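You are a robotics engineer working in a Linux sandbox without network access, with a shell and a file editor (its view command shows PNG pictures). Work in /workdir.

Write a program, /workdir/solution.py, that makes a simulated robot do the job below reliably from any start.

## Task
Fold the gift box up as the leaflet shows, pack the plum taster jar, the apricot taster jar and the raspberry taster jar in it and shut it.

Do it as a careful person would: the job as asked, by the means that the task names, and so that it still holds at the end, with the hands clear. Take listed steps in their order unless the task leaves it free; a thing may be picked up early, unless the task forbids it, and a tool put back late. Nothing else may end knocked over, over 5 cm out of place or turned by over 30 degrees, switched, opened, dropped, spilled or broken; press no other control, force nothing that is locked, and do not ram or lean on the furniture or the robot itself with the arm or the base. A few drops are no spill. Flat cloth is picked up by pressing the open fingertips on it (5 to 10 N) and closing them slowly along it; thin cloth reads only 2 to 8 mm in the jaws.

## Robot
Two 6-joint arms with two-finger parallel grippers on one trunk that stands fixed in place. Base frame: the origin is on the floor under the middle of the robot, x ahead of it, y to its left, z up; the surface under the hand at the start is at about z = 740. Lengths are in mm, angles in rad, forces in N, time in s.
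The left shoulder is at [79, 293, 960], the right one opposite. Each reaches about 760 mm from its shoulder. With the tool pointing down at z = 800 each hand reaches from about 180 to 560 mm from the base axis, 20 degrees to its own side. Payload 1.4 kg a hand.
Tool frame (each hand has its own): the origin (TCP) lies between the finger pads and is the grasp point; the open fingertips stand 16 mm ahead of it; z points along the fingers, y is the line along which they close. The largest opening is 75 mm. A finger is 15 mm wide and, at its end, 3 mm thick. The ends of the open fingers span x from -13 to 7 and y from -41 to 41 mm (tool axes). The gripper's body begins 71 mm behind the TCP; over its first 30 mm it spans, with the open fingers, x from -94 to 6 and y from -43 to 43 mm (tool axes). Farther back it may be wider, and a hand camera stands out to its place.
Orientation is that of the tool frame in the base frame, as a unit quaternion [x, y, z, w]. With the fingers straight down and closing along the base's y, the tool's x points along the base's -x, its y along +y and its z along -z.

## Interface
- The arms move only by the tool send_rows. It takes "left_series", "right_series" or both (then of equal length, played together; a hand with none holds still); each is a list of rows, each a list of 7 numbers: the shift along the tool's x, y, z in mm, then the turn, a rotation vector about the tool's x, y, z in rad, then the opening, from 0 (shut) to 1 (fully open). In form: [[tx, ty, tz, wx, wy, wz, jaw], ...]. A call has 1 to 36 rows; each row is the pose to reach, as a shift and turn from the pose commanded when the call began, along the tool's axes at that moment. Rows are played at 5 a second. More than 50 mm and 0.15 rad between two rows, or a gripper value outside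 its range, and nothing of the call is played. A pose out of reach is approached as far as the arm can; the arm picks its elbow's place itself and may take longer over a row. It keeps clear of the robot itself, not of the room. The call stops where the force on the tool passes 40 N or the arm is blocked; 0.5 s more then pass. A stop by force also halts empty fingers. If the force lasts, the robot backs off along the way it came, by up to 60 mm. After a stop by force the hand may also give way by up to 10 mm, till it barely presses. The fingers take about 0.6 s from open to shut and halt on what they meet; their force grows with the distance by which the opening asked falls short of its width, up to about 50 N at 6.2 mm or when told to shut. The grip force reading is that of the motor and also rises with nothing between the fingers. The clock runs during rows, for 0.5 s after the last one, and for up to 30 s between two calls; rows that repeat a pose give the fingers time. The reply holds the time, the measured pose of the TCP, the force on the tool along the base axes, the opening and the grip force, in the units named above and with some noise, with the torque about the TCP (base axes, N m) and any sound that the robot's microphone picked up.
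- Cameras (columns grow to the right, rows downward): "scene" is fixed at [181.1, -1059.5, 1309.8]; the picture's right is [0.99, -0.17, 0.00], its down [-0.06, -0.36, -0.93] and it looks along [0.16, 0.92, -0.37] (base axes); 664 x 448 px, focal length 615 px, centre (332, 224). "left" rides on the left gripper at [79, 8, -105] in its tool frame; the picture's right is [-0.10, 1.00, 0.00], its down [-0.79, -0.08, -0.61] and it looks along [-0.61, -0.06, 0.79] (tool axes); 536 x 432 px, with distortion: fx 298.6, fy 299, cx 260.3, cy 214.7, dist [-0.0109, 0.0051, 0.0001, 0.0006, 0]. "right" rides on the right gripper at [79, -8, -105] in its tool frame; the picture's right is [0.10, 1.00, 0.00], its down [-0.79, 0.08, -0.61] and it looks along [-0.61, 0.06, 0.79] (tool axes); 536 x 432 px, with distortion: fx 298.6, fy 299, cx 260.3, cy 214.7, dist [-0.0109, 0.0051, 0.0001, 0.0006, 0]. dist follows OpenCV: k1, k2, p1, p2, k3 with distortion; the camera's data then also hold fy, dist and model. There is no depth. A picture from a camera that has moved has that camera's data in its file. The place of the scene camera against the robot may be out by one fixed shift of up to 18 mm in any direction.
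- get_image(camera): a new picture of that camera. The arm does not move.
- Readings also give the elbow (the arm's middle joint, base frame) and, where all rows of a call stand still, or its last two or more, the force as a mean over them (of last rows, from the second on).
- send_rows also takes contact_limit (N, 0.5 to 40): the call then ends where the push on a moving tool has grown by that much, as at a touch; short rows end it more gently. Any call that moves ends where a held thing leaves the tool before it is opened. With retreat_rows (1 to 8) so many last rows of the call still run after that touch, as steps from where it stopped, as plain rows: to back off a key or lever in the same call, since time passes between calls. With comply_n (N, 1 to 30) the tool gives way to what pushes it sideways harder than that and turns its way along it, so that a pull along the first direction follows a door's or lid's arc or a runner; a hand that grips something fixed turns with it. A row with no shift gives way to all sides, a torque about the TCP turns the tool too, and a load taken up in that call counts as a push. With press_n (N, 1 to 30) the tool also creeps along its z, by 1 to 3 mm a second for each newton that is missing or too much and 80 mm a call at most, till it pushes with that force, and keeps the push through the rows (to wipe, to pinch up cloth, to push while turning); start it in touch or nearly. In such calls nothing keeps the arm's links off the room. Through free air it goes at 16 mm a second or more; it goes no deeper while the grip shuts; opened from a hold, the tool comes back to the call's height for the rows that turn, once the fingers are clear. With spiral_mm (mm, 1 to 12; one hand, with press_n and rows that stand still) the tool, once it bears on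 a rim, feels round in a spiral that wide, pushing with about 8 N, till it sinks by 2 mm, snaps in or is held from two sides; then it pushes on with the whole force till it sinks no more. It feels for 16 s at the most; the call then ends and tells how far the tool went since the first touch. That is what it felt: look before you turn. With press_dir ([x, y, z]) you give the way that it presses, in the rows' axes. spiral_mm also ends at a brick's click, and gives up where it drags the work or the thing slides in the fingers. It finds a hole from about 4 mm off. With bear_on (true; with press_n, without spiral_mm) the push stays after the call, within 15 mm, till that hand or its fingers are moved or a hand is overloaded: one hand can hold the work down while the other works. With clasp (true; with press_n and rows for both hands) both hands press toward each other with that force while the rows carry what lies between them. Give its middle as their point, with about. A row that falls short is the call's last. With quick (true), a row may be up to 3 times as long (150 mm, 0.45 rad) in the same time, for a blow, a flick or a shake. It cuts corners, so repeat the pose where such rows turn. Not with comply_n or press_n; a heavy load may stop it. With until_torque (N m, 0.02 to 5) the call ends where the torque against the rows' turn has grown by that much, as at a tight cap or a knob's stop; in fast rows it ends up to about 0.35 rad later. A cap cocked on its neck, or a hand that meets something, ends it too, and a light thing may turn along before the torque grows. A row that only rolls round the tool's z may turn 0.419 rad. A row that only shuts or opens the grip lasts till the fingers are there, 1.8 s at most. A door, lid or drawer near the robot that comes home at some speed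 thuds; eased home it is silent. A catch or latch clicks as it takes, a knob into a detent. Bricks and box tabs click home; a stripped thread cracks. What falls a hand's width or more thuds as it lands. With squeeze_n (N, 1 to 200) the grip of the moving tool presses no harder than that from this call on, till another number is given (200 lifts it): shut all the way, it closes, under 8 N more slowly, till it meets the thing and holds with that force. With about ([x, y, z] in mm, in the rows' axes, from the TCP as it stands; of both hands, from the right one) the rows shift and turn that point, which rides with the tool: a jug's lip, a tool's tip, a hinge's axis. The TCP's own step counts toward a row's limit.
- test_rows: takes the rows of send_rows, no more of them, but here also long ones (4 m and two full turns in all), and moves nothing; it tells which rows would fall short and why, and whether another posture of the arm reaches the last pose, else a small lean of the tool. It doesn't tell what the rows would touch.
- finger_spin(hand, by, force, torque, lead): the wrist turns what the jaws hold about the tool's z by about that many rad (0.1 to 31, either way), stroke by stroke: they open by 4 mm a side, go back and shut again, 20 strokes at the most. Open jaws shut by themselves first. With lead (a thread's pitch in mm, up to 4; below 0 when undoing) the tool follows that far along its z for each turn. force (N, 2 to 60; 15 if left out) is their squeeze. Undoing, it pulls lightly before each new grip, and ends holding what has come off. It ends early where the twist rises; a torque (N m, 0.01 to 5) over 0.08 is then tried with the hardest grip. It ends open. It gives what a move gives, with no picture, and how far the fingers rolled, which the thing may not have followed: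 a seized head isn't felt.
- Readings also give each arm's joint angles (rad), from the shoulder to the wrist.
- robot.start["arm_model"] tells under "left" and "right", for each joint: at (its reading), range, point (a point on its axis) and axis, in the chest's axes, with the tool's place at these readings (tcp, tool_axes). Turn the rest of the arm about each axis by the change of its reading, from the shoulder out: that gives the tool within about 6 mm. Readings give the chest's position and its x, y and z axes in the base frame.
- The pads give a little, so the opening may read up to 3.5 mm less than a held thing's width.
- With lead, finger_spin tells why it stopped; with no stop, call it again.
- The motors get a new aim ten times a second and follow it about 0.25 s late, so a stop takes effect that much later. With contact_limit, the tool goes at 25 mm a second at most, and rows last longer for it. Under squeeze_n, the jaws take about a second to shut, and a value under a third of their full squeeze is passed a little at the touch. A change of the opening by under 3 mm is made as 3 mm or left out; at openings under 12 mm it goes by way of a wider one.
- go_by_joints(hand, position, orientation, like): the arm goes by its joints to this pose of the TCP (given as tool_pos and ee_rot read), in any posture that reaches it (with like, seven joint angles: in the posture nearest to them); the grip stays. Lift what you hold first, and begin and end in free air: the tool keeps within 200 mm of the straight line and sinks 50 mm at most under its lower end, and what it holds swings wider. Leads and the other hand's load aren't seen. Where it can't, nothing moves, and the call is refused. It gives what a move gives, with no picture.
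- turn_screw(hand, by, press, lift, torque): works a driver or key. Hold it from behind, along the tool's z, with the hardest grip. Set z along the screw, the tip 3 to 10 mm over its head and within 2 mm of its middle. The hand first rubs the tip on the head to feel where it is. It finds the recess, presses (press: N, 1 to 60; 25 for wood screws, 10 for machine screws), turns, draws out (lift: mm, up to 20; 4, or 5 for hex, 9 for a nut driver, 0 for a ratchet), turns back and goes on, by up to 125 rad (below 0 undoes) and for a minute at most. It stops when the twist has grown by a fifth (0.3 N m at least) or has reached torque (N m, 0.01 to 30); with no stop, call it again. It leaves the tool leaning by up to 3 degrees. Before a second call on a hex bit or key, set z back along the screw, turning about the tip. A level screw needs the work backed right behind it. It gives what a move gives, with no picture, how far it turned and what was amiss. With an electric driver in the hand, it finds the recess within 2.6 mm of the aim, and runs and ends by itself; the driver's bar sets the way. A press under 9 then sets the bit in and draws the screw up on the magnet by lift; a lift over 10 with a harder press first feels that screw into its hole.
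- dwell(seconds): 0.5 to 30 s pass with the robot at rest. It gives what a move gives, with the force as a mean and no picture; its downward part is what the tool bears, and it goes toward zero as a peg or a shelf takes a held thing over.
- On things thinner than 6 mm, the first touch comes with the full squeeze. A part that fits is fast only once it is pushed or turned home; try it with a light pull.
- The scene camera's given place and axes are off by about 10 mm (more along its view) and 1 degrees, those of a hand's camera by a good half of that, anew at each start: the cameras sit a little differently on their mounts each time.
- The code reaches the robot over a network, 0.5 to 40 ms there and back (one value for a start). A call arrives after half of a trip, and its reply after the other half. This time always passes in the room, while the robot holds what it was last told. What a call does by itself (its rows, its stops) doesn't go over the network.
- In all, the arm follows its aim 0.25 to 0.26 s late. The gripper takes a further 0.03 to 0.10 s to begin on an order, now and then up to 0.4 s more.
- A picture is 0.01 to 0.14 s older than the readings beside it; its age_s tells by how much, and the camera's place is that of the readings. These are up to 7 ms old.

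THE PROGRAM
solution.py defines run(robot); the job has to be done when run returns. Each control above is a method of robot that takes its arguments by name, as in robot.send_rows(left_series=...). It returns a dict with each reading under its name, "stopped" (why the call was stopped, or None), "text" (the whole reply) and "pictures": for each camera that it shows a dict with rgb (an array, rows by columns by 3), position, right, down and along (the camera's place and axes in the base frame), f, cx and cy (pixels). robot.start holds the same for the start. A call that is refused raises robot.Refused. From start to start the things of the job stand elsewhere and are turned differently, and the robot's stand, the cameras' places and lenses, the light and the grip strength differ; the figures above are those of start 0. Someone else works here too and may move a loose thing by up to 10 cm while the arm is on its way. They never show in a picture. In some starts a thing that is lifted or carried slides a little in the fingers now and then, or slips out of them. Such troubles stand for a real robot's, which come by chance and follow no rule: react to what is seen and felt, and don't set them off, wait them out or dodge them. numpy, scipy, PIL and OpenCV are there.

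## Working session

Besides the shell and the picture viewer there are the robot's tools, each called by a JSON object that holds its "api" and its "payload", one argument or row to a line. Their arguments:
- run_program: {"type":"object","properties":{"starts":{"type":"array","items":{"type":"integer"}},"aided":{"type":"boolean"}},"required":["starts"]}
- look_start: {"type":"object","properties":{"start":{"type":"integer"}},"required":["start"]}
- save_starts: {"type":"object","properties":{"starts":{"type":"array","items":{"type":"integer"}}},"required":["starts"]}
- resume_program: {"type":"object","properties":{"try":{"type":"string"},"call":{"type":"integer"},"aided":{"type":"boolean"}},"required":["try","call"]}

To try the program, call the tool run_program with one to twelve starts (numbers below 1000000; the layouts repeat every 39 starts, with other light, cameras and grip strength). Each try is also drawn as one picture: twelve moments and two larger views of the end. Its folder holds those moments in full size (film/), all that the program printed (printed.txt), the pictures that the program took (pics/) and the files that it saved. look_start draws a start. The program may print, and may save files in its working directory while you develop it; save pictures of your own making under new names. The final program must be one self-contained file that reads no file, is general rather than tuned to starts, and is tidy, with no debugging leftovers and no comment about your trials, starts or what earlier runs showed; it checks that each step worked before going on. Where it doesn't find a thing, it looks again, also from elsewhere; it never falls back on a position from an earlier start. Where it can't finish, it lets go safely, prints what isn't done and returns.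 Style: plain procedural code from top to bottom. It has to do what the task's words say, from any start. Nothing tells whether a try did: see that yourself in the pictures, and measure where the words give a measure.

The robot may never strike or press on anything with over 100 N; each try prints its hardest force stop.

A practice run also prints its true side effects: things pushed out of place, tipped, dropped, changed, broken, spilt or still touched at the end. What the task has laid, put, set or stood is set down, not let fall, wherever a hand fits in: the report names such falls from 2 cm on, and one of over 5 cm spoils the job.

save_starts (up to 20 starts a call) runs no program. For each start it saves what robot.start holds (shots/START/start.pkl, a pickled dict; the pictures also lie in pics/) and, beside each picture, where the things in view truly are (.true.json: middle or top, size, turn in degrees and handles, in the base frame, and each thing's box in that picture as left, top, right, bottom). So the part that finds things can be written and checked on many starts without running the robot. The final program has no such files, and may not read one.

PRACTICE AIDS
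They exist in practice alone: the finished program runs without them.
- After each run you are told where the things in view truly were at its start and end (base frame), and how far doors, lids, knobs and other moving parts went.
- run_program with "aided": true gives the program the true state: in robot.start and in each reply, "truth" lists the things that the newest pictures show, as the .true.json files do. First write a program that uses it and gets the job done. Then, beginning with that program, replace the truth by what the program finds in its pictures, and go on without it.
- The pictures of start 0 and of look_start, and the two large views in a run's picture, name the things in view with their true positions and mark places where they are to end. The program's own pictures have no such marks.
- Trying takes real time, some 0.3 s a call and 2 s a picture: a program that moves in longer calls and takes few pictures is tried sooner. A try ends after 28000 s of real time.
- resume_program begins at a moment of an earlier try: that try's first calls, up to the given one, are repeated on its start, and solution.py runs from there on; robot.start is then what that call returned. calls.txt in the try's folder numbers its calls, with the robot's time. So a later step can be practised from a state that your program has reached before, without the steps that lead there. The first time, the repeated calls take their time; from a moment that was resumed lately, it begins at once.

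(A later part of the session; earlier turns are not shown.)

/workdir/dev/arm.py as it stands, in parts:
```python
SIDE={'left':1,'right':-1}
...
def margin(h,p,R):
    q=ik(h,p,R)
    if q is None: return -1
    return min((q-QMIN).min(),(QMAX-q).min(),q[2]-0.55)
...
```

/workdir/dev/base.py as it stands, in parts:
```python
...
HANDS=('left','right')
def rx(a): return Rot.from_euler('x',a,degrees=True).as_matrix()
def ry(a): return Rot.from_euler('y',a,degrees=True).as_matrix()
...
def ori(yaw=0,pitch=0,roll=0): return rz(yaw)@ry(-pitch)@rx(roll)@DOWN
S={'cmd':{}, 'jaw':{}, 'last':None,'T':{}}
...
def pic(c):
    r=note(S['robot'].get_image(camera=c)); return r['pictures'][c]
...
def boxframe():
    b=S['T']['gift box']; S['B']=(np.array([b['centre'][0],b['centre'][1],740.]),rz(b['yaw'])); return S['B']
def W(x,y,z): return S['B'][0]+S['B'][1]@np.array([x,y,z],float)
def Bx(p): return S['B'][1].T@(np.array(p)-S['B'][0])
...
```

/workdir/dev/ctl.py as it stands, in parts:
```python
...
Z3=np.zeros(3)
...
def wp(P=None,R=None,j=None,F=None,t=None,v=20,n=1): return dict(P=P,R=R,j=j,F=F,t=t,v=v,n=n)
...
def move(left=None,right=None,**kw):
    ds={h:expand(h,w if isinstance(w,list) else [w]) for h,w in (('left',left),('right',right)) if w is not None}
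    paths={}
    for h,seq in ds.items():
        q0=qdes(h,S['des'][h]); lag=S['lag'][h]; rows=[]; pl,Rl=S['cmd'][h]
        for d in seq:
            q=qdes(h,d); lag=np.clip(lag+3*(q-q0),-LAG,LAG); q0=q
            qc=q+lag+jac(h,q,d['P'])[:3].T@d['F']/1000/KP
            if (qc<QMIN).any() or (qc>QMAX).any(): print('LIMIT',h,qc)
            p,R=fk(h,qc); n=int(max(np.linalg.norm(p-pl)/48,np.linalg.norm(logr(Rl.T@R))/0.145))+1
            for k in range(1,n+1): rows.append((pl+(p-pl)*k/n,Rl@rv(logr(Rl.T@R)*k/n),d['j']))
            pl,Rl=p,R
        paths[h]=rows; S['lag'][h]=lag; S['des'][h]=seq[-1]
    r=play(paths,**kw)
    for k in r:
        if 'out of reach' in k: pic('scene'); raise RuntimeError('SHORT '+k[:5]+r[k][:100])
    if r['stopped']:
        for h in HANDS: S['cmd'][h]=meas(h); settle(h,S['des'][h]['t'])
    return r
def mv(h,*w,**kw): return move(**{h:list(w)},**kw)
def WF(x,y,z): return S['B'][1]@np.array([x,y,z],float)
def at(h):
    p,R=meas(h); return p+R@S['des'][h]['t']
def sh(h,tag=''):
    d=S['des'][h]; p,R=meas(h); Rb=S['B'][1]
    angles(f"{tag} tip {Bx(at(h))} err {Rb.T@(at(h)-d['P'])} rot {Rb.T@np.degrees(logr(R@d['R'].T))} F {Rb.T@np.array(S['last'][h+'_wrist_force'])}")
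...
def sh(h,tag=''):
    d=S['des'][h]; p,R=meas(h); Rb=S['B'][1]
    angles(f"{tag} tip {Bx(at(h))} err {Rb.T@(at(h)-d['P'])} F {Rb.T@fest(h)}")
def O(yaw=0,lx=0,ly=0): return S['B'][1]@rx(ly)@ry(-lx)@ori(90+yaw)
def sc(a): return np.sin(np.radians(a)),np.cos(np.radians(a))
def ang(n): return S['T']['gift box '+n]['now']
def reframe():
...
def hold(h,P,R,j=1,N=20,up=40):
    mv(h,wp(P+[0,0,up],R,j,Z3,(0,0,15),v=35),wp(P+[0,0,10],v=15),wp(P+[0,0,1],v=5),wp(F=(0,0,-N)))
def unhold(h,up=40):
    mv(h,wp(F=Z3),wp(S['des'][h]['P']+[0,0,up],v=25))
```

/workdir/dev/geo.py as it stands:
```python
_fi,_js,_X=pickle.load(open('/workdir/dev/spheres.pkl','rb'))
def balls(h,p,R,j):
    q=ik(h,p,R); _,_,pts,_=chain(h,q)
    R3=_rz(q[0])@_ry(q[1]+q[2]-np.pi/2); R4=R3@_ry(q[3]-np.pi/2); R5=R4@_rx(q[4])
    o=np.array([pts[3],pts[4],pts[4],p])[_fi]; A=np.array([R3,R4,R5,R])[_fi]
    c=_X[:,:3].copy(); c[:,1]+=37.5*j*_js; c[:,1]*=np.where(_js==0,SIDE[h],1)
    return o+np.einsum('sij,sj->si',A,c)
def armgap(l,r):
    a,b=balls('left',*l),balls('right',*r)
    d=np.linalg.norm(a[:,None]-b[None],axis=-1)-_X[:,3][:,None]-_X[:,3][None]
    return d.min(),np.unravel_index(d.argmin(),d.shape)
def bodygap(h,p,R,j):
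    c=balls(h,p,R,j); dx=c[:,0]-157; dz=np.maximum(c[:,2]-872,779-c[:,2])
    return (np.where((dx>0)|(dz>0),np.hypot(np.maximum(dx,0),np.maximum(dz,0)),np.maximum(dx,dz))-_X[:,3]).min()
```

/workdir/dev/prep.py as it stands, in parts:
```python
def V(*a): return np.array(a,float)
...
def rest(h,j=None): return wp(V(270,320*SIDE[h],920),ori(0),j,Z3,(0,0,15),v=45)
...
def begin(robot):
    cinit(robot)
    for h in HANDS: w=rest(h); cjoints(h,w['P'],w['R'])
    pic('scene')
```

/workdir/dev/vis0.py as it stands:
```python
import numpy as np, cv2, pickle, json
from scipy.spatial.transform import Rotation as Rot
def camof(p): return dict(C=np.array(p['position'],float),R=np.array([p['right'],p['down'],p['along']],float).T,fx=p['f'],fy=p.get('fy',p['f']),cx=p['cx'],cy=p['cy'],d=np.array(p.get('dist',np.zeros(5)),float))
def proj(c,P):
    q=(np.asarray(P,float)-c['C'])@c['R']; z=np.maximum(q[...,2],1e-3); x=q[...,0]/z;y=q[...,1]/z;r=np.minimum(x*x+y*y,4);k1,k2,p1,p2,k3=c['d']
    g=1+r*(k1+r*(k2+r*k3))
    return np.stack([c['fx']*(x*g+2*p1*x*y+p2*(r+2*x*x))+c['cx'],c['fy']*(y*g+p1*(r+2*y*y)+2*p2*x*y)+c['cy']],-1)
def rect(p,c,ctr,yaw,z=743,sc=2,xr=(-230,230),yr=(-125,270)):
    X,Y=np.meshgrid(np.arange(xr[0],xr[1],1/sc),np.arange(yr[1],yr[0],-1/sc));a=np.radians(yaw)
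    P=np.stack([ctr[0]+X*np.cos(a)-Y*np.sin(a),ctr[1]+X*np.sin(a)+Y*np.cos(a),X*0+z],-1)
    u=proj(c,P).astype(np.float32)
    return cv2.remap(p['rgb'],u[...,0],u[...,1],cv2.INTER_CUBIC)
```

```bash
cd /workdir && sed -i 's/@ry(-lx)@ori(90+yaw)/@ry(-lx)@ori(yaw)/' dev/ctl.py && sed -i "s/def ang(n): return S\['T'\]\['gift box '+n\]\['now'\]/def ang(n): return S['T'].get('gift box '+n,{'now':-99})['now']/" dev/ctl.py && sed -i "s/if (qc<QMIN).any() or (qc>QMAX).any(): print('LIMIT',h,qc)/pass/" dev/ctl.py && ./mk arm ctl prep e14; python3 dry.py 10 388 -59 -5
```

```text
0.6 15 6 2
0.6 15 10 2
0.6 30 6 2
0 0 10 2
0 5 10 1
time 73
```

{"api": "resume_program", "payload": {
  "try": "021_start10",
  "call": 33,
  "aided": true
}}

```text
start 10: the program ran to its end; ended at 151 s after 43 calls; force stops 0; side effects: gift box is still touched; picture: runs/022_start10/film.png
truly, at the start (base frame, mm): gift box middle [369.0, -13.0, 741.0], turned -93.0 degrees; plum taster jar middle [291.0, 211.0, 758.0], turned 40.0 degrees; gift box inside top [373.0, -13.0, 743.0], turned -93.0 degrees; apricot taster jar middle [475.0, 266.0, 758.0], turned 54.0 degrees; raspberry taster jar middle [398.0, -356.0, 758.0], turned 122.0 degrees; gift box right wall top middle [360.0, -169.0, 741.0], turned to 0.0 degrees (shut 90.0, open 0.0); gift box right inner wall middle [358.0, -199.0, 741.0], turned to 0.0 degrees (shut 90.0, open 0.0); gift box left inner wall middle [381.0, 174.0, 741.0], turned to 0.0 degrees (shut 90.0, open 0.0); gift box right outer wall middle [362.0, -138.0, 741.0], turned to -0.0 degrees (shut 90.0, open 0.0); gift box left wall top middle [379.0, 144.0, 741.0], turned to 0.0 degrees (shut 90.0, open 0.0); gift box left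 outer wall middle [377.0, 113.0, 741.0], turned to -0.0 degrees (shut 90.0, open 0.0); gift box right front ear middle [282.0, -126.0, 741.0], turned to -0.0 degrees (shut 90.0, open 0.0); gift box left front ear middle [297.0, 111.0, 741.0], turned to -0.0 degrees (shut 90.0, open 0.0); gift box right back ear middle [442.0, -136.0, 741.0], turned to 0.0 degrees (shut 90.0, open 0.0); gift box left back ear middle [457.0, 101.0, 741.0], turned to 0.0 degrees (shut 90.0, open 0.0); gift box right lid wing middle [525.0, -129.0, 741.0], turned to 0.0 degrees (shut 90.0, open 0.0)
truly, at the end (base frame, mm): gift box middle [413.0, -54.0, 741.0], turned 6.0 degrees; plum taster jar middle [340.0, 496.0, 758.0], turned 40.0 degrees; gift box inside top [413.0, -50.0, 743.0], turned 6.0 degrees; apricot taster jar middle [341.0, 400.0, 758.0], turned 54.0 degrees; raspberry taster jar middle [398.0, -356.0, 758.0], turned 122.0 degrees; gift box back wall middle [405.0, 27.0, 742.0], turned to 0.3 degrees (shut 90.0, open 0.0); gift box front wall middle [422.0, -135.0, 742.0], turned to 0.4 degrees (shut 90.0, open 0.0); gift box left back ear middle [287.0, 14.0, 742.0], turned to 0.2 degrees (shut 90.0, open 0.0); gift box lid middle [397.0, 107.0, 742.0], turned to 0.0 degrees (shut 90.0, open 0.0); gift box left outer wall middle [288.0, -67.0, 742.0], turned to 0.2 degrees (shut 90.0, open 0.0); gift box right front ear middle [539.0, -121.0, 742.0], turned to 0.1 degrees (shut 90.0, open 0.0); gift box right back ear middle [523.0, 38.0, 742.0], turned to 0.4 degrees (shut 90.0, open 0.0); gift box left lid wing middle [290.0, 97.0, 742.0], turned to 0.2 degrees (shut 90.0, open 0.0); gift box right outer wall middle [539.0, -41.0, 742.0], turned to 0.3 degrees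 (shut 90.0, open 0.0); gift box left wall top middle [257.0, -70.0, 742.0], turned to -0.0 degrees (shut 90.0, open 0.0); gift box right lid wing middle [503.0, 119.0, 742.0], turned to 0.2 degrees (shut 90.0, open 0.0)
truly, parts that move: gift box right wall top turns from 90 (shut) to 0 (open) degrees: 0 at the start, 0 to 0.7 on the way, 0.5 at the end; gift box right inner wall turns from 90 (shut) to 0 (open) degrees: 0 at the start, 0 to 0 on the way, -0 at the end; gift box left inner wall turns from 90 (shut) to 0 (open) degrees: 0 at the start, 0 to 0 on the way, 0 at the end; gift box right outer wall turns from 90 (shut) to 0 (open) degrees: -0 at the start, -0 to 0.3 on the way, 0.3 at the end; gift box left wall top turns from 90 (shut) to 0 (open) degrees: 0 at the start, 0 to 0 on the way, -0 at the end; gift box left outer wall turns from 90 (shut) to 0 (open) degrees: -0 at the start, -0 to 0.3 on the way, 0.2 at the end; gift box right front ear turns from 90 (shut) to 0 (open) degrees: -0 at the start, -0 to 0.1 on the way, 0.1 at the end; gift box left front ear turns from 90 (shut) to 0 (open) degrees: -0 at the start, -0 to 0.1 on the way, 0 at the end
4.3] F [ 2.8 -0.3 -9.4] [410.0, -62.0, 742.0] 1.0 0 
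slide 80 tip [   3.5 -203.6   -6.2] err [-76.5  -3.6  -6.2] F [ 6.8 -0.7 -7.7] [410.0, -62.0, 742.0] 1.0 0 
slide 120 tip [  33.1 -205.6   -6.8] err [-86.9  -5.6  -6.8] F [ 7.9 -0.3 -7.8] [410.0, -62.0, 742.0] 1.0 0 
0.6 15 6 2
 push tip [ 30.7 -97.6   1.7] err [ 0.7 10.4  1.3] F [-0.1  4.5 -0.9] [410.0, -62.0, 742.0] 2.0 0 
  lift 6 tip [ 31.3 -95.9   7.1] err [1.3 1.4 0.9] F [-0.   6.   1.2] [410.0, -62.0, 742.0] 2.0 0 fw=3.0
  lift 14 tip [ 31.4 -95.5  12.2] err [ 1.4  0.5 -1.5] F [-0.3  6.3  2.9] [410.0, -62.0, 743.0] 2.0 1 fw=4.6 bw=1.4
  rel tip [  27.6 -136.3   41. ] err [-2.4 -1.3 -4. ] F [ 0.2 -0.1  1.4] [410.0, -62.0, 741.0] 2.0 0 
0.6 15 10 2
 push tip [ 32.9 -95.4   1.9] err [ 2.9 12.6  1.4] F [-0.2  8.1 -1. ] [410.0, -62.0, 741.0] 2.0 0 
  lift 6 tip [ 36.1 -91.7   7.6] err [6.1 3.5 1.3] F [-0.4  9.5  0.8] [410.0, -60.0, 742.0] 3.0 0 fw=3.7
  lift 14 tip [ 38.9 -88.7  13.4] err [ 8.9  5.1 -0.4] F [-0.8  9.5  1.8] [411.0, -58.0, 743.0] 3.0 2 fw=5.5 bw=1.6
  rel tip [  25.4 -135.2   40.7] err [-4.6 -0.2 -4.3] F [ 0.5 -0.3  1.6] [411.0, -58.0, 741.0] 3.0 0 
0.6 30 6 2
 push tip [ 25.3 -99.5   1.4] err [-4.7  8.5  0.7] F [ 0.1  4.1 -0.4] [412.0, -58.0, 741.0] 4.0 0 
  lift 6 tip [ 23.6 -69.5  17.1] err [-6.4 29.7 10.7] F [0.5 0.2 1.7] [412.0, -58.0, 742.0] 4.0 0 
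  lift 14 tip [ 29.  -64.2  28.5] err [-1.  33.6 14.5] F [0.3 0.2 1. ] [412.0, -58.0, 742.0] 4.0 0 
  rel tip [  28.3 -134.1   44.4] err [-1.7  0.9 -0.6] F [ 0.  -0.3  0.3] [412.0, -58.0, 742.0] 4.0 0 
0 0 10 2
 push tip [ 31.2 -96.    0.7] err [ 1.2 12.   1.3] F [ 0.1  8.1 -1.7] [412.0, -58.0, 742.0] 4.0 0 
  lift 6 tip [ 32.7 -93.1   7.5] err [2.7 2.6 2.4] F [-0.1  9.8  0.2] [412.0, -57.0, 742.0] 4.0 0 fw=5.4
  lift 14 tip [ 33.7 -91.9  10.7] err [ 3.7  2.4 -2. ] F [-0.4 10.1  2.1] [412.0, -56.0, 742.0] 5.0 1 fw=6.1
  lift 22 tip [ 34.6 -90.4  14.7] err [ 4.6  1.5 -5.3] F [-0.7 10.1  1.9] [412.0, -56.0, 743.0] 5.0 2 fw=7.2 bw=1.8
  rel tip [  28.2 -135.6   41.6] err [-1.8 -0.6 -3.4] F [0.2 0.1 1.3] [413.0, -56.0, 741.0] 5.0 0 
0 5 10 1
 push tip [ 31.3 -96.    0.9] err [ 1.3 12.   0.9] F [-0.   8.3 -1.2] [413.0, -56.0, 741.0] 5.0 0 
  lift 6 tip [ 32.3 -94.1   6.2] err [2.3 1.6 0.5] F [0.  9.7 0.8] [413.0, -55.0, 742.0] 5.0 0 fw=3.8
  lift 14 tip [ 28.9 -31.7  24.4] err [-1.1 62.6 11.1] F [ 0.6 -0.2  1.5] [413.0, -54.0, 741.0] 6.0 0 
  rel tip [  27.8 -134.5   40.9] err [-2.2  0.5 -4.1] F [ 0.2 -0.3  1.6] [413.0, -54.0, 741.0] 6.0 0
```

```bash
cd /workdir && head -8 runs/022_start10/printed.txt
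```

```text
slide 40 tip [  1.3 -95.4  -3.7] err [-38.7  -5.4  -6.7] F [ 3.5 -0.7 -9.1] [387.0, -59.0, 742.0] -5.0 0 
slide 80 tip [   8.3 -100.4   -5. ] err [-71.7 -10.4  -8. ] F [ 6.9 -0.8 -8. ] [390.0, -59.0, 742.0] -4.0 0 
slide 120 tip [  44.4 -105.    -6.1] err [-75.6 -15.   -9.1] F [ 7.3  0.1 -8.5] [410.0, -62.0, 742.0] 1.0 0 
slide 40 tip [   1.  -202.3   -4.3] err [-39.   -2.3  -4.3] F [ 2.8 -0.3 -9.4] [410.0, -62.0, 742.0] 1.0 0 
slide 80 tip [   3.5 -203.6   -6.2] err [-76.5  -3.6  -6.2] F [ 6.8 -0.7 -7.7] [410.0, -62.0, 742.0] 1.0 0 
slide 120 tip [  33.1 -205.6   -6.8] err [-86.9  -5.6  -6.8] F [ 7.9 -0.3 -7.8] [410.0, -62.0, 742.0] 1.0 0 
0.6 15 6 2
 push tip [ 30.7 -97.6   1.7] err [ 0.7 10.4  1.3] F [-0.1  4.5 -0.9] [410.0, -62.0, 742.0] 2.0 0 
```

```bash
cd /workdir && cat > dev/e14.py <<'EOF'
def run(robot):
    begin(robot); boxframe()
    h='right'
    hold('left',W(0,10,3),O(0,0,-25),0,28)
    for j,ly,N,v in [(.6,12,8,2),(0,0,10,2),(.6,8,12,2),(0,-5,12,2)]:
        boxframe(); t=(0,-j*37.5,15); x=0
        print(j,ly,N,v)
        mv(h,wp(W(x,-125,25),O(0,0,ly),j,Z3,t),wp(W(x,-125,8)),wp(W(x,-125,1),v=5),wp(F=(0,0,-2)))
        z=Bx(at(h))[2]; x=22
        mv(h,wp(W(x,-125,z)),wp(W(x,-102,z),v=3),wp(F=WF(0,N,-1.5),n=2)); sh(h,' push')
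        y=Bx(at(h))[1]
        for a0,a1 in [(0,6),(6,14),(14,22),(22,35)]:
            w=[]
            for a in np.linspace(a0,a1,int((a1-a0)/v)+1)[1:]:
                s,c=sc(a); m=min(a/10,1)*3.7; w.append(wp(W(x,y+55*(1-c),z+55*s),F=WF(0,N*c+m*s,-N*s+m*c)))
            mv(h,*w); sh(h,f'  lift {a1}')
            if ang('front wall')<1: break
        mv(h,wp(F=Z3,n=2),wp(W(x,-135,45))); sh(h,'  rel')
        if ang('front wall')>3: break
    pic('scene')
EOF
./mk arm ctl prep e14; python3 dry.py 10 388 -59 -5
```

```text
0.6 12 8 2
0 0 10 2
0.6 8 12 2
   !! [265, 152] {'gap': 13.85} (4, 21)
0 -5 12 2
   !! [259, 152] {'gap': 10.59} (4, 14)
   !! [265, 152] {'gap': 13.1} (4, 14)
time 45
```

{"api": "resume_program", "payload": {
  "try": "021_start10",
  "call": 33,
  "aided": true
}}

```text
start 10: the program ran to its end; ended at 127 s after 30 calls; force stops 0; side effects: gift box is still touched; picture: runs/023_start10/film.png
truly, at the start (base frame, mm): gift box middle [369.0, -13.0, 741.0], turned -93.0 degrees; plum taster jar middle [291.0, 211.0, 758.0], turned 40.0 degrees; gift box inside top [373.0, -13.0, 743.0], turned -93.0 degrees; apricot taster jar middle [475.0, 266.0, 758.0], turned 54.0 degrees; raspberry taster jar middle [398.0, -356.0, 758.0], turned 122.0 degrees; gift box right wall top middle [360.0, -169.0, 741.0], turned to 0.0 degrees (shut 90.0, open 0.0); gift box right inner wall middle [358.0, -199.0, 741.0], turned to 0.0 degrees (shut 90.0, open 0.0); gift box left inner wall middle [381.0, 174.0, 741.0], turned to 0.0 degrees (shut 90.0, open 0.0); gift box right outer wall middle [362.0, -138.0, 741.0], turned to -0.0 degrees (shut 90.0, open 0.0); gift box left wall top middle [379.0, 144.0, 741.0],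 turned to 0.0 degrees (shut 90.0, open 0.0); gift box left outer wall middle [377.0, 113.0, 741.0], turned to -0.0 degrees (shut 90.0, open 0.0); gift box right front ear middle [282.0, -126.0, 741.0], turned to -0.0 degrees (shut 90.0, open 0.0); gift box left front ear middle [297.0, 111.0, 741.0], turned to -0.0 degrees (shut 90.0, open 0.0); gift box right back ear middle [442.0, -136.0, 741.0], turned to 0.0 degrees (shut 90.0, open 0.0); gift box left back ear middle [457.0, 101.0, 741.0], turned to 0.0 degrees (shut 90.0, open 0.0); gift box right lid wing middle [525.0, -129.0, 741.0], turned to 0.0 degrees (shut 90.0, open 0.0)
truly, at the end (base frame, mm): gift box middle [388.0, -56.0, 741.0], turned -4.0 degrees; plum taster jar middle [340.0, 496.0, 758.0], turned 40.0 degrees; gift box inside top [389.0, -52.0, 743.0], turned -4.0 degrees; apricot taster jar middle [341.0, 400.0, 758.0], turned 54.0 degrees; raspberry taster jar middle [398.0, -356.0, 758.0], turned 122.0 degrees; gift box back wall middle [394.0, 26.0, 742.0], turned to 0.1 degrees (shut 90.0, open 0.0); gift box front wall middle [383.0, -137.0, 742.0], turned to 1.2 degrees (shut 90.0, open 0.0); gift box right outer wall middle [514.0, -64.0, 742.0], turned to 0.1 degrees (shut 90.0, open 0.0); gift box right front ear middle [502.0, -143.0, 742.0], turned to 0.1 degrees (shut 90.0, open 0.0); gift box right back ear middle [512.0, 17.0, 742.0], turned to 0.2 degrees (shut 90.0, open 0.0); gift box left outer wall middle [263.0, -47.0, 742.0], turned to 0.3 degrees (shut 90.0, open 0.0); gift box left back ear middle [275.0, 32.0, 742.0], turned to 0.3 degrees (shut 90.0, open 0.0); gift box lid middle [399.0, 106.0, 742.0], turned to -0.1 degrees (shut 90.0, open 0.0); gift box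 right wall top middle [545.0, -66.0, 742.0], turned to 0.6 degrees (shut 90.0, open 0.0); gift box left front ear middle [265.0, -128.0, 742.0], turned to 0.3 degrees (shut 90.0, open 0.0); gift box left wall top middle [232.0, -45.0, 742.0], turned to 0.0 degrees (shut 90.0, open 0.0)
truly, parts that move: gift box right wall top turns from 90 (shut) to 0 (open) degrees: 0 at the start, 0 to 0.6 on the way, 0.6 at the end; gift box right inner wall turns from 90 (shut) to 0 (open) degrees: 0 at the start, 0 to 0 on the way, 0 at the end; gift box left inner wall turns from 90 (shut) to 0 (open) degrees: 0 at the start, 0 to 0 on the way, 0 at the end; gift box right outer wall turns from 90 (shut) to 0 (open) degrees: -0 at the start, -0 to 0.1 on the way, 0.1 at the end; gift box left wall top turns from 90 (shut) to 0 (open) degrees: 0 at the start, 0 to 0 on the way, 0 at the end; gift box left outer wall turns from 90 (shut) to 0 (open) degrees: -0 at the start, -0 to 0.3 on the way, 0.3 at the end; gift box right front ear turns from 90 (shut) to 0 (open) degrees: -0 at the start, -0 to 0.1 on the way, 0.1 at the end; gift box left front ear turns from 90 (shut) to 0 (open) degrees: -0 at the start, -0 to 0.3 on the way, 0.3 at the end
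0.6 12 8 2
 push tip [ 15.7 -95.    1.7] err [-6.3  7.   1.1] F [ 0.9  6.9 -1.7] [388.0, -59.0, 741.0] -5.0 0 
  lift 6 tip [ 29.3 -50.4  18.6] err [ 7.3 44.3 12.2] F [0.5 0.8 0.5] [388.0, -59.0, 741.0] -5.0 0 
  rel tip [  19.1 -136.2   44.5] err [-2.9 -1.2 -0.5] F [0.3 0.  0.1] [388.0, -59.0, 741.0] -5.0 0 
0 0 10 2
 push tip [ 17.6 -95.4   0.5] err [-4.4  6.6  1.1] F [ 0.8  9.1 -2. ] [388.0, -58.0, 741.0] -4.0 0 
  lift 6 tip [ 17.8 -94.6   4.8] err [-4.2  0.5 -0.3] F [0.7 9.8 1. ] [388.0, -58.0, 741.0] -4.0 0 fw=3.0
  lift 14 tip [ 18.1 -93.8   9.1] err [-3.9 -0.  -3.6] F [ 0.6 10.2  2.6] [388.0, -58.0, 741.0] -4.0 0 fw=7.4
  lift 22 tip [ 18.2 -92.7  12.7] err [-3.8 -1.3 -7.3] F [ 0.5 10.3  2.8] [388.0, -58.0, 741.0] -4.0 0 fw=10.7
  lift 35 tip [ 31.5 -27.9  36.2] err [ 9.5 57.6  5.2] F [0.1 0.6 0.4] [388.0, -58.0, 741.0] -4.0 0 
  rel tip [  20.3 -136.6   42.8] err [-1.7 -1.6 -2.2] F [0.1 0.2 1.1] [388.0, -58.0, 741.0] -4.0 0 
0.6 8 12 2
 push tip [ 13.3 -93.1   1.2] err [-8.7  8.9  1.2] F [ 1.2 10.5 -1.8] [388.0, -58.0, 741.0] -4.0 0 
  lift 6 tip [ 14.1 -91.6   6.6] err [-7.9  1.2  0.8] F [ 1.1 11.7  0.3] [388.0, -58.0, 741.0] -4.0 0 fw=4.5
  lift 14 tip [ 14.3 -91.1   8.1] err [-7.7  0.3 -5.2] F [ 0.9 11.8  2.9] [388.0, -58.0, 741.0] -4.0 0 fw=5.6
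  lift 22 tip [ 14.7 -89.8  14.4] err [-7.3 -0.8 -6.2] F [ 0.8 12.2  1.5] [388.0, -57.0, 741.0] -4.0 0 fw=12.4
  lift 35 tip [ 14.5 -88.4  17.5] err [ -7.5  -5.3 -14. ] F [ 0.6 11.9  2.1] [388.0, -57.0, 741.0] -4.0 0 fw=16.1
  rel tip [  20.3 -135.9   42.9] err [-1.7 -0.9 -2.1] F [0.1 0.  1. ] [388.0, -57.0, 741.0] -4.0 0 
0 -5 12 2
 push tip [ 17.1 -94.6  -0.3] err [-4.9  7.4  0.7] F [ 0.9 10.9 -2. ] [388.0, -56.0, 741.0] -4.0 0 
  lift 6 tip [ 17.6 -93.4   4.5] err [-4.4  0.9 -0.4] F [ 0.9 11.7  0.8] [388.0, -56.0, 741.0] -4.0 0 fw=3.9
  lift 14 tip [ 17.6 -92.6   9.2] err [-4.4  0.4 -3.2] F [ 1.  12.1  1.8] [388.0, -56.0, 741.0] -4.0 0 fw=8.6
  lift 22 tip [ 17.9 -91.3  12.1] err [-4.1 -0.7 -7.6] F [ 0.6 12.1  2.2] [388.0, -56.0, 741.0] -4.0 0 fw=11.5
  lift 35 tip [ 17.8 -89.7  16.3] err [ -4.2  -5.1 -14.3] F [ 0.2 12.1  2.5] [388.0, -56.0, 741.0] -4.0 0 fw=16.2
  rel tip [  19.8 -135.4   42.4] err [-2.2 -0.4 -2.6] F [0.2 0.1 1.3] [388.0, -56.0, 741.0] -4.0 0 fw=1.2
```

```bash
cd /workdir
cat > dev/col.py <<'EOF'
exec(open('/workdir/dev/vis0.py').read())
TP=json.load(open('/workdir/dev/truepose.json'))
for s in range(0,39,2):
    d=pickle.load(open(f'/workdir/shots/{s}/start.pkl','rb')); x,y,a=TP[str(s)]; o=f'{s:2d}'
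    for c in ('scene','left','right'):
        p=d['pictures'][c]; cam=camof(p); im=cv2.blur(p['rgb'].astype(np.float32),(5,5))+2
        A=np.log(im[...,0]/im[...,1]);B=np.log(im[...,2]/im[...,1])
        t=(A<-.08)&(B<0)&(im[...,1]>30); k=(A>.12)&(B<-.25)&(im[...,1]>30)
        r=rect(dict(rgb=np.dstack([A,B,im[...,1]])),cam,(x,y),np.degrees(a),sc=.3,xr=(-80,80),yr=(-90,200)).reshape(-1,3); r=r[(r[:,0]>.08)&(r[:,2]>25)]
        m=np.median(r,0) if len(r)>20 else [np.nan]*3
        o+=f' | T {np.median(A[t]):.2f} {np.median(B[t]):.2f} {np.median(im[...,1][t]):3.0f} C {m[0]:.2f} {m[1]:.2f} {m[2]:3.0f}'
    print(o)
EOF
python3 dev/col.py 2>/dev/null
python3 - <<'EOF'
import pickle,cv2,numpy as np
ims=[]
for s in (0,5,12,22,26,33):
    d=pickle.load(open(f'/workdir/shots/{s}/start.pkl','rb'))
    ims.append(np.vstack([d['pictures'][c]['rgb'][::-1,::-1,::-1] for c in ('left','right')]))
cv2.imwrite('/workdir/t.png',cv2.resize(np.hstack(ims),None,fx=.6,fy=.6,interpolation=cv2.INTER_AREA))
EOF
```

```text
 0 | T -0.18 -0.21  92 C 0.19 -0.40  93 | T -0.15 -0.20 101 C 0.22 -0.40  97 | T -0.19 -0.19 124 C 0.16 -0.38 134
 2 | T -0.09 -0.26 100 C 0.28 -0.44  92 | T -0.08 -0.32 101 C 0.29 -0.50  99 | T nan nan nan C 0.32 -0.45  99
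 4 | T -0.15 -0.17 113 C 0.19 -0.36 113 | T -0.16 -0.15 115 C 0.18 -0.34 109 | T -0.17 -0.15 108 C 0.17 -0.34 112
 6 | T -0.11 -0.26  88 C 0.25 -0.45  90 | T -0.13 -0.22  92 C 0.23 -0.42  87 | T -0.12 -0.22 100 C 0.24 -0.42  99
 8 | T -0.10 -0.27  99 C 0.26 -0.46  98 | T -0.08 -0.26 107 C 0.27 -0.46 101 | T -0.08 -0.31  91 C 0.28 -0.49  92
10 | T -0.10 -0.36  74 C 0.25 -0.55  76 | T -0.09 -0.35  92 C 0.26 -0.57  76 | T -0.09 -0.34 106 C 0.27 -0.52 112
12 | T -0.20 -0.17  97 C 0.16 -0.35  98 | T -0.20 -0.17 101 C 0.15 -0.37 105 | T -0.19 -0.18  96 C 0.16 -0.38  94
14 | T -0.16 -0.16  93 C 0.20 -0.35 107 | T -0.11 -0.15 117 C 0.23 -0.34 105 | T -0.16 -0.16  93 C 0.20 -0.34 100
16 | T -0.12 -0.27  99 C 0.22 -0.46 101 | T -0.10 -0.30  93 C 0.25 -0.49  95 | T -0.09 -0.26 108 C 0.25 -0.44 110
18 | T -0.13 -0.24 108 C 0.24 -0.43 108 | T -0.14 -0.20 116 C 0.22 -0.40 117 | T -0.19 -0.19  88 C 0.18 -0.39  86
20 | T -0.08 -0.30  99 C 0.33 -0.49  88 | T -0.12 -0.28  90 C 0.22 -0.49  84 | T nan nan nan C 0.32 -0.52  87
22 | T -0.15 -0.28  73 C 0.23 -0.48  75 | T -0.10 -0.27 101 C 0.25 -0.46  98 | T -0.10 -0.27 102 C 0.26 -0.46 100
24 | T -0.09 -0.33  94 C 0.26 -0.53  91 | T -0.10 -0.28 128 C 0.23 -0.48 112 | T -0.10 -0.29 122 C 0.23 -0.49 113
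26 | T -0.11 -0.27 110 C 0.23 -0.43 120 | T -0.19 -0.21 116 C nan nan nan | T -0.12 -0.25 105 C 0.21 -0.42 116
28 | T -0.11 -0.25 100 C 0.25 -0.45  88 | T -0.15 -0.22 111 C 0.20 -0.43  96 | T -0.15 -0.22 101 C 0.20 -0.42  92
30 | T -0.14 -0.19 117 C 0.20 -0.38 116 | T -0.13 -0.21 105 C 0.23 -0.41 102 | T -0.10 -0.22 108 C 0.24 -0.41 109
32 | T -0.13 -0.24 103 C 0.22 -0.43 103 | T -0.15 -0.22 106 C 0.20 -0.42 103 | T -0.15 -0.25 110 C 0.19 -0.44 117
34 | T -0.13 -0.24 109 C 0.22 -0.42 105 | T -0.17 -0.22 111 C 0.18 -0.43  98 | T -0.16 -0.24 109 C 0.18 -0.42 113
36 | T -0.11 -0.27 109 C 0.23 -0.46 107 | T -0.12 -0.26 100 C 0.23 -0.46 102 | T -0.11 -0.26 127 C 0.22 -0.46 121
38 | T -0.15 -0.19  98 C 0.20 -0.37  92 | T -0.14 -0.20 101 C 0.22 -0.40  98 | T -0.13 -0.22  92 C 0.23 -0.42  87
```

View /workdir/t.png

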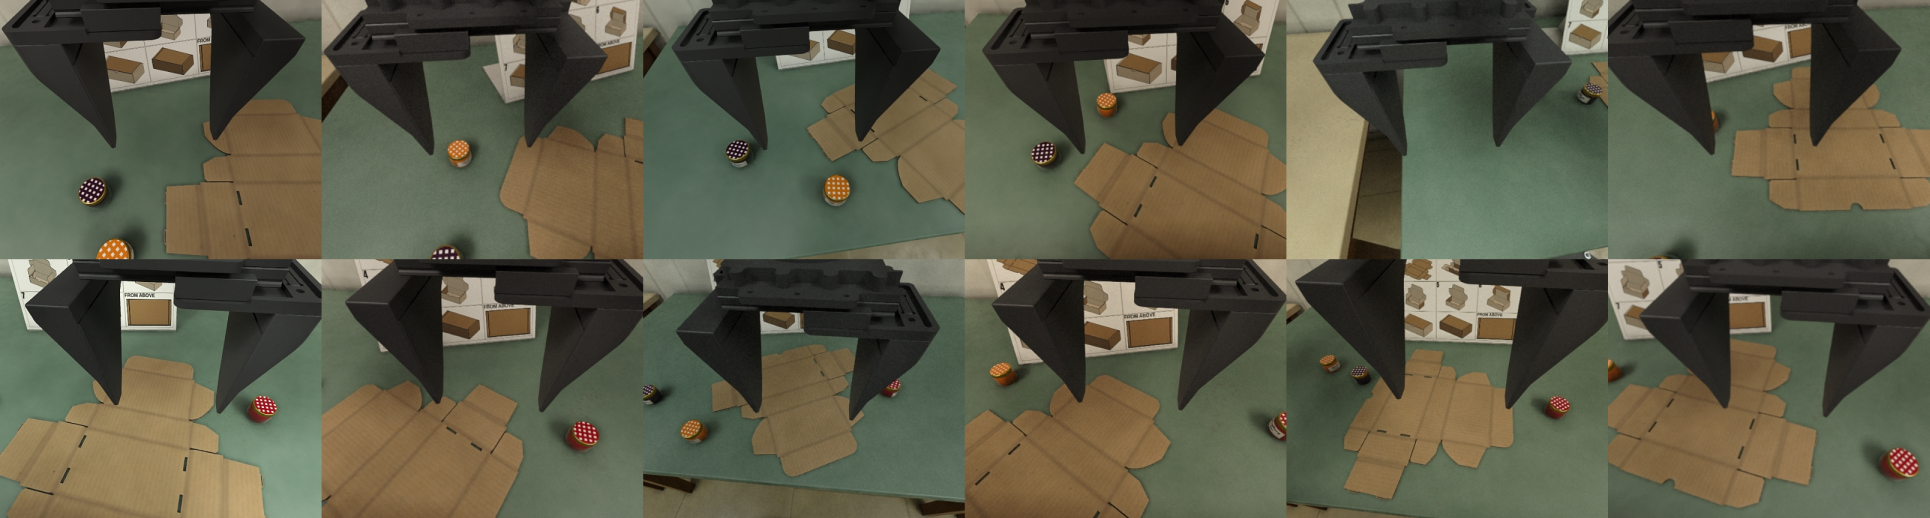

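```bash
cd /workdir && python3 - <<'EOF'
import pickle,numpy as np
from scipy.spatial.transform import Rotation as Rot
np.set_printoptions(precision=2,suppress=True,linewidth=200)
for s in range(39):
    d=pickle.load(open(f'shots/{s}/start.pkl','rb')); o=f'{s:2d}'
    for h in ('left','right'):
        p=d['pictures'][h]; R=Rot.from_quat(d[h+'_ee_rot']).as_matrix()
        o+=f" {(R.T@(p['position']-d[h+'_tool_pos'])).round()} {(R.T@p['along'])} f{p['f']:.0f}"
    print(o,p['rgb'].shape[:2],np.array(p.get('dist',[0]))[:2],p.get('model','')[:8], d['chest position'], d['arm_model']['left']['point'][0])
EOF
```

```text
 0 [  79.    8. -105.] [-0.61 -0.06  0.79] f299 [  79.   -8. -105.] [-0.61  0.06  0.79] f299 (432, 536) [-0.01  0.01] radial [0.0, 0.1, 960.2] [60.0, 300.0, -40.9]
 1 [  79.    9. -105.] [-0.61 -0.06  0.79] f299 [  79.   -8. -105.] [-0.61  0.06  0.79] f299 (432, 536) [-0.01  0.01] radial [-0.0, 0.0, 959.8] [60.0, 300.0, -40.9]
 2 [  79.    7. -105.] [-0.61 -0.06  0.79] f299 [  80.   -8. -105.] [-0.61  0.06  0.79] f299 (432, 536) [-0.01  0.01] radial [-0.1, -0.1, 960.1] [60.0, 300.0, -40.9]
 3 [  79.    7. -105.] [-0.61 -0.06  0.79] f299 [  80.   -8. -105.] [-0.61  0.06  0.79] f299 (432, 536) [-0.01  0.01] radial [0.1, -0.0, 960.0] [60.0, 300.0, -40.9]
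 4 [  79.    8. -105.] [-0.61 -0.06  0.79] f299 [  79.   -8. -105.] [-0.61  0.06  0.79] f299 (432, 536) [-0.01  0.01] radial [0.2, 0.1, 960.0] [60.0, 300.0, -40.9]
 5 [  80.    7. -105.] [-0.61 -0.06  0.79] f299 [  79.   -8. -105.] [-0.61  0.06  0.79] f299 (432, 536) [-0.01  0.01] radial [-0.2, 0.1, 959.9] [60.0, 300.0, -40.9]
 6 [  80.    7. -105.] [-0.61 -0.06  0.79] f299 [  79.   -7. -104.] [-0.61  0.06  0.79] f299 (432, 536) [-0.01  0.01] radial [0.1, -0.1, 960.0] [60.0, 300.0, -40.9]
 7 [  79.    8. -105.] [-0.61 -0.06  0.79] f299 [  79.   -8. -105.] [-0.61  0.06  0.79] f299 (432, 536) [-0.01  0.01] radial [-0.1, -0.2, 959.8] [60.0, 300.0, -40.9]
 8 [  82.    8. -104.] [-0.61 -0.06  0.79] f299 [  79.   -7. -105.] [-0.61  0.06  0.79] f299 (432, 536) [-0.01  0.01] radial [0.2, 0.2, 959.9] [60.0, 300.0, -40.9]
 9 [  79.    8. -105.] [-0.61 -0.06  0.79] f299 [  80.   -8. -105.] [-0.61  0.06  0.79] f299 (432, 536) [-0.01  0.01] radial [-0.0, 0.2, 959.8] [60.0, 300.0, -40.9]
10 [  80.    7. -105.] [-0.61 -0.06  0.79] f299 [  79.   -8. -105.] [-0.61  0.06  0.79] f299 (432, 536) [-0.01  0.01] radial [0.1, -0.0, 960.1] [60.0, 300.0, -40.9]
11 [  80.    8. -105.] [-0.61 -0.06  0.79] f299 [  79.   -7. -104.] [-0.61  0.06  0.79] f299 (432, 536) [-0.01  0.01] radial [-0.0, -0.1, 960.1] [60.0, 300.0, -40.9]
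12 [  79.    7. -105.] [-0.61 -0.06  0.79] f299 [  79.   -8. -104.] [-0.61  0.06  0.79] f299 (432, 536) [-0.01  0.01] radial [-0.1, -0.0, 960.2] [60.0, 300.0, -40.9]
13 [  79.    7. -105.] [-0.61 -0.06  0.79] f299 [  79.   -8. -104.] [-0.61  0.06  0.79] f299 (432, 536) [-0.01  0.01] radial [-0.0, -0.1, 960.0] [60.0, 300.0, -40.9]
14 [  79.    8. -105.] [-0.61 -0.06  0.79] f299 [  78.   -8. -102.] [-0.61  0.06  0.79] f299 (432, 536) [-0.01  0.01] radial [0.0, 0.0, 959.9] [60.0, 300.0, -40.9]
15 [  79.    7. -105.] [-0.61 -0.06  0.79] f299 [  79.   -8. -105.] [-0.61  0.06  0.79] f299 (432, 536) [-0.01  0.01] radial [-0.1, -0.1, 960.0] [60.0, 300.0, -40.9]
16 [  79.    7. -105.] [-0.61 -0.06  0.79] f299 [  79.   -8. -104.] [-0.61  0.06  0.79] f299 (432, 536) [-0.01  0.01] radial [-0.1, 0.1, 959.9] [60.0, 300.0, -40.9]
17 [  79.    7. -105.] [-0.61 -0.06  0.79] f299 [  80.   -8. -105.] [-0.61  0.06  0.79] f299 (432, 536) [-0.01  0.01] radial [-0.1, -0.0, 959.9] [60.0, 300.0, -40.9]
18 [  79.    7. -105.] [-0.61 -0.06  0.79] f299 [  79.   -8. -105.] [-0.61  0.06  0.79] f299 (432, 536) [-0.01  0.01] radial [-0.1, 0.0, 960.0] [60.0, 300.0, -40.9]
19 [  80.    8. -105.] [-0.61 -0.06  0.79] f299 [  79.   -7. -104.] [-0.61  0.06  0.79] f299 (432, 536) [-0.01  0.01] radial [0.1, 0.0, 959.9] [60.0, 300.0, -40.9]
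20 [  79.    7. -105.] [-0.61 -0.06  0.79] f299 [  79.   -8. -105.] [-0.61  0.06  0.79] f299 (432, 536) [-0.01  0.01] radial [-0.1, 0.2, 960.0] [60.0, 300.0, -40.9]
21 [  79.    8. -105.] [-0.61 -0.06  0.79] f299 [  79.   -8. -105.] [-0.61  0.06  0.79] f299 (432, 536) [-0.01  0.01] radial [0.1, -0.1, 959.9] [60.0, 300.0, -40.9]
22 [  79.    7. -105.] [-0.61 -0.06  0.79] f299 [  79.   -8. -104.] [-0.61  0.06  0.79] f299 (432, 536) [-0.01  0.01] radial [-0.0, -0.0, 959.9] [60.0, 300.0, -40.9]
23 [  78.    8. -105.] [-0.61 -0.06  0.79] f299 [  79.   -8. -105.] [-0.61  0.06  0.79] f299 (432, 536) [-0.01  0.01] radial [-0.1, 0.1, 960.3] [60.0, 300.0, -40.9]
24 [  79.    8. -105.] [-0.61 -0.06  0.79] f299 [  79.   -8. -105.] [-0.61  0.06  0.79] f299 (432, 536) [-0.01  0.01] radial [-0.1, -0.0, 959.9] [60.0, 300.0, -40.9]
25 [  79.    9. -105.] [-0.61 -0.06  0.79] f299 [  79.   -8. -104.] [-0.61  0.06  0.79] f299 (432, 536) [-0.01  0.01] radial [0.0, -0.0, 960.0] [60.0, 300.0, -40.9]
26 [  79.    7. -105.] [-0.61 -0.06  0.79] f299 [  79.   -8. -105.] [-0.61  0.06  0.79] f299 (432, 536) [-0.01  0.01] radial [-0.1, -0.1, 960.1] [60.0, 300.0, -40.9]
27 [  80.    7. -105.] [-0.61 -0.06  0.79] f299 [  79.   -8. -104.] [-0.61  0.06  0.79] f299 (432, 536) [-0.01  0.01] radial [0.0, -0.1, 959.8] [60.0, 300.0, -40.9]
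28 [  78.    8. -105.] [-0.61 -0.06  0.79] f299 [  79.   -8. -105.] [-0.61  0.06  0.79] f299 (432, 536) [-0.01  0.01] radial [-0.1, 0.1, 960.0] [60.0, 300.0, -40.9]
29 [  80.    7. -104.] [-0.61 -0.06  0.79] f299 [  79.   -8. -105.] [-0.61  0.06  0.79] f299 (432, 536) [-0.01  0.01] radial [0.1, -0.0, 960.0] [60.0, 300.0, -40.9]
30 [  80.    8. -105.] [-0.61 -0.06  0.79] f299 [  79.   -8. -105.] [-0.61  0.06  0.79] f299 (432, 536) [-0.01  0.01] radial [-0.1, -0.1, 960.1] [60.0, 300.0, -40.9]
31 [  79.    9. -105.] [-0.61 -0.06  0.79] f299 [  79.   -8. -105.] [-0.61  0.06  0.79] f299 (432, 536) [-0.01  0.01] radial [0.2, -0.1, 960.0] [60.0, 300.0, -40.9]
32 [  79.    7. -105.] [-0.61 -0.06  0.79] f299 [  79.   -8. -104.] [-0.61  0.06  0.79] f299 (432, 536) [-0.01  0.01] radial [-0.0, 0.1, 960.0] [60.0, 300.0, -40.9]
33 [  80.    8. -105.] [-0.61 -0.06  0.79] f299 [  79.   -7. -105.] [-0.61  0.06  0.79] f299 (432, 536) [-0.01  0.01] radial [-0.1, -0.0, 960.1] [60.0, 300.0, -40.9]
34 [  78.    8. -105.] [-0.61 -0.06  0.79] f299 [  79.   -8. -105.] [-0.61  0.06  0.79] f299 (432, 536) [-0.01  0.01] radial [-0.1, 0.1, 960.1] [60.0, 300.0, -40.9]
35 [  78.    8. -105.] [-0.61 -0.06  0.79] f299 [  79.   -8. -105.] [-0.61  0.06  0.79] f299 (432, 536) [-0.01  0.01] radial [-0.0, 0.0, 960.0] [60.0, 300.0, -40.9]
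36 [  80.    7. -105.] [-0.61 -0.06  0.79] f299 [  79.   -8. -105.] [-0.61  0.06  0.79] f299 (432, 536) [-0.01  0.01] radial [0.0, 0.0, 959.9] [60.0, 300.0, -40.9]
37 [  80.    8. -105.] [-0.61 -0.06  0.79] f299 [  79.   -7. -104.] [-0.61  0.06  0.79] f299 (432, 536) [-0.01  0.01] radial [0.0, -0.0, 959.9] [60.0, 300.0, -40.9]
38 [  80.    8. -105.] [-0.61 -0.06  0.79] f299 [  79.   -8. -105.] [-0.61  0.06  0.79] f299 (432, 536) [-0.01  0.01] radial [0.2, 0.1, 960.1] [60.0, 300.0, -40.9]
```

```bash
cd /workdir && python3 - <<'EOF'
import pickle,cv2,numpy as np
ims=[]
for s,c in ((0,'left'),(12,'right'),(26,'left')):
    d=pickle.load(open(f'/workdir/shots/{s}/start.pkl','rb'))
    im=d['pictures'][c]['rgb'][:,:,::-1]; im=(255*(im/255)**.6).astype(np.uint8)
    ims.append(im)
cv2.imwrite('/workdir/t.png',cv2.resize(np.hstack(ims),None,fx=1.2,fy=1.2,interpolation=cv2.INTER_CUBIC))
EOF
cat > dev/e15.py <<'EOF'
def shot(h,tag,D):
    p=pic(h); D.append((h,tag,p,{k:v for k,v in S['last'].items() if k not in('pictures',)},dict(S['cmd']),dict(S['des'][h])))
def run(robot):
    begin(robot); boxframe(); g=np.random.default_rng(2); D=[]
    for h in HANDS:
        s=SIDE[h]; shot(h,'rest',D)
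        k=0
        while k<16:
            P=V(g.uniform(300,470),s*g.uniform(-20,130),g.uniform(810,900))
            R=rx(-s*g.uniform(-10,35))@ry(-g.uniform(-10,25))@ori(-s*g.choice([0,0,90]))
            if margin(h,P-R@[0,0,15],R)<.15: continue
            mv(h,wp(P,R,1,v=40),wp(n=1)); shot(h,'free',D); k+=1
        for P,R in [(V(400,s*90,743),ori(0)),(V(350,s*50,743),rx(-s*25)@ori(-s*90))]:
            mv(h,wp(P+[0,0,80],R,0,v=40),wp(P+[0,0,12])); shot(h,'above',D)
            mv(h,wp(P,v=4),wp(F=(0,0,-3))); shot(h,'touch',D)
            for F in [(0,0,-12),(0,0,-24),(5,0,-24),(-5,0,-24),(0,5,-24),(0,-5,-24)]:
                mv(h,wp(F=F),wp(n=1)); shot(h,'load',D)
            unhold(h,80)
        mv(h,rest(h))
    pickle.dump(D,open('ident.pkl','wb'))
EOF
./mk arm ctl prep e15; python3 dry.py 10
```

```text
time 162
```

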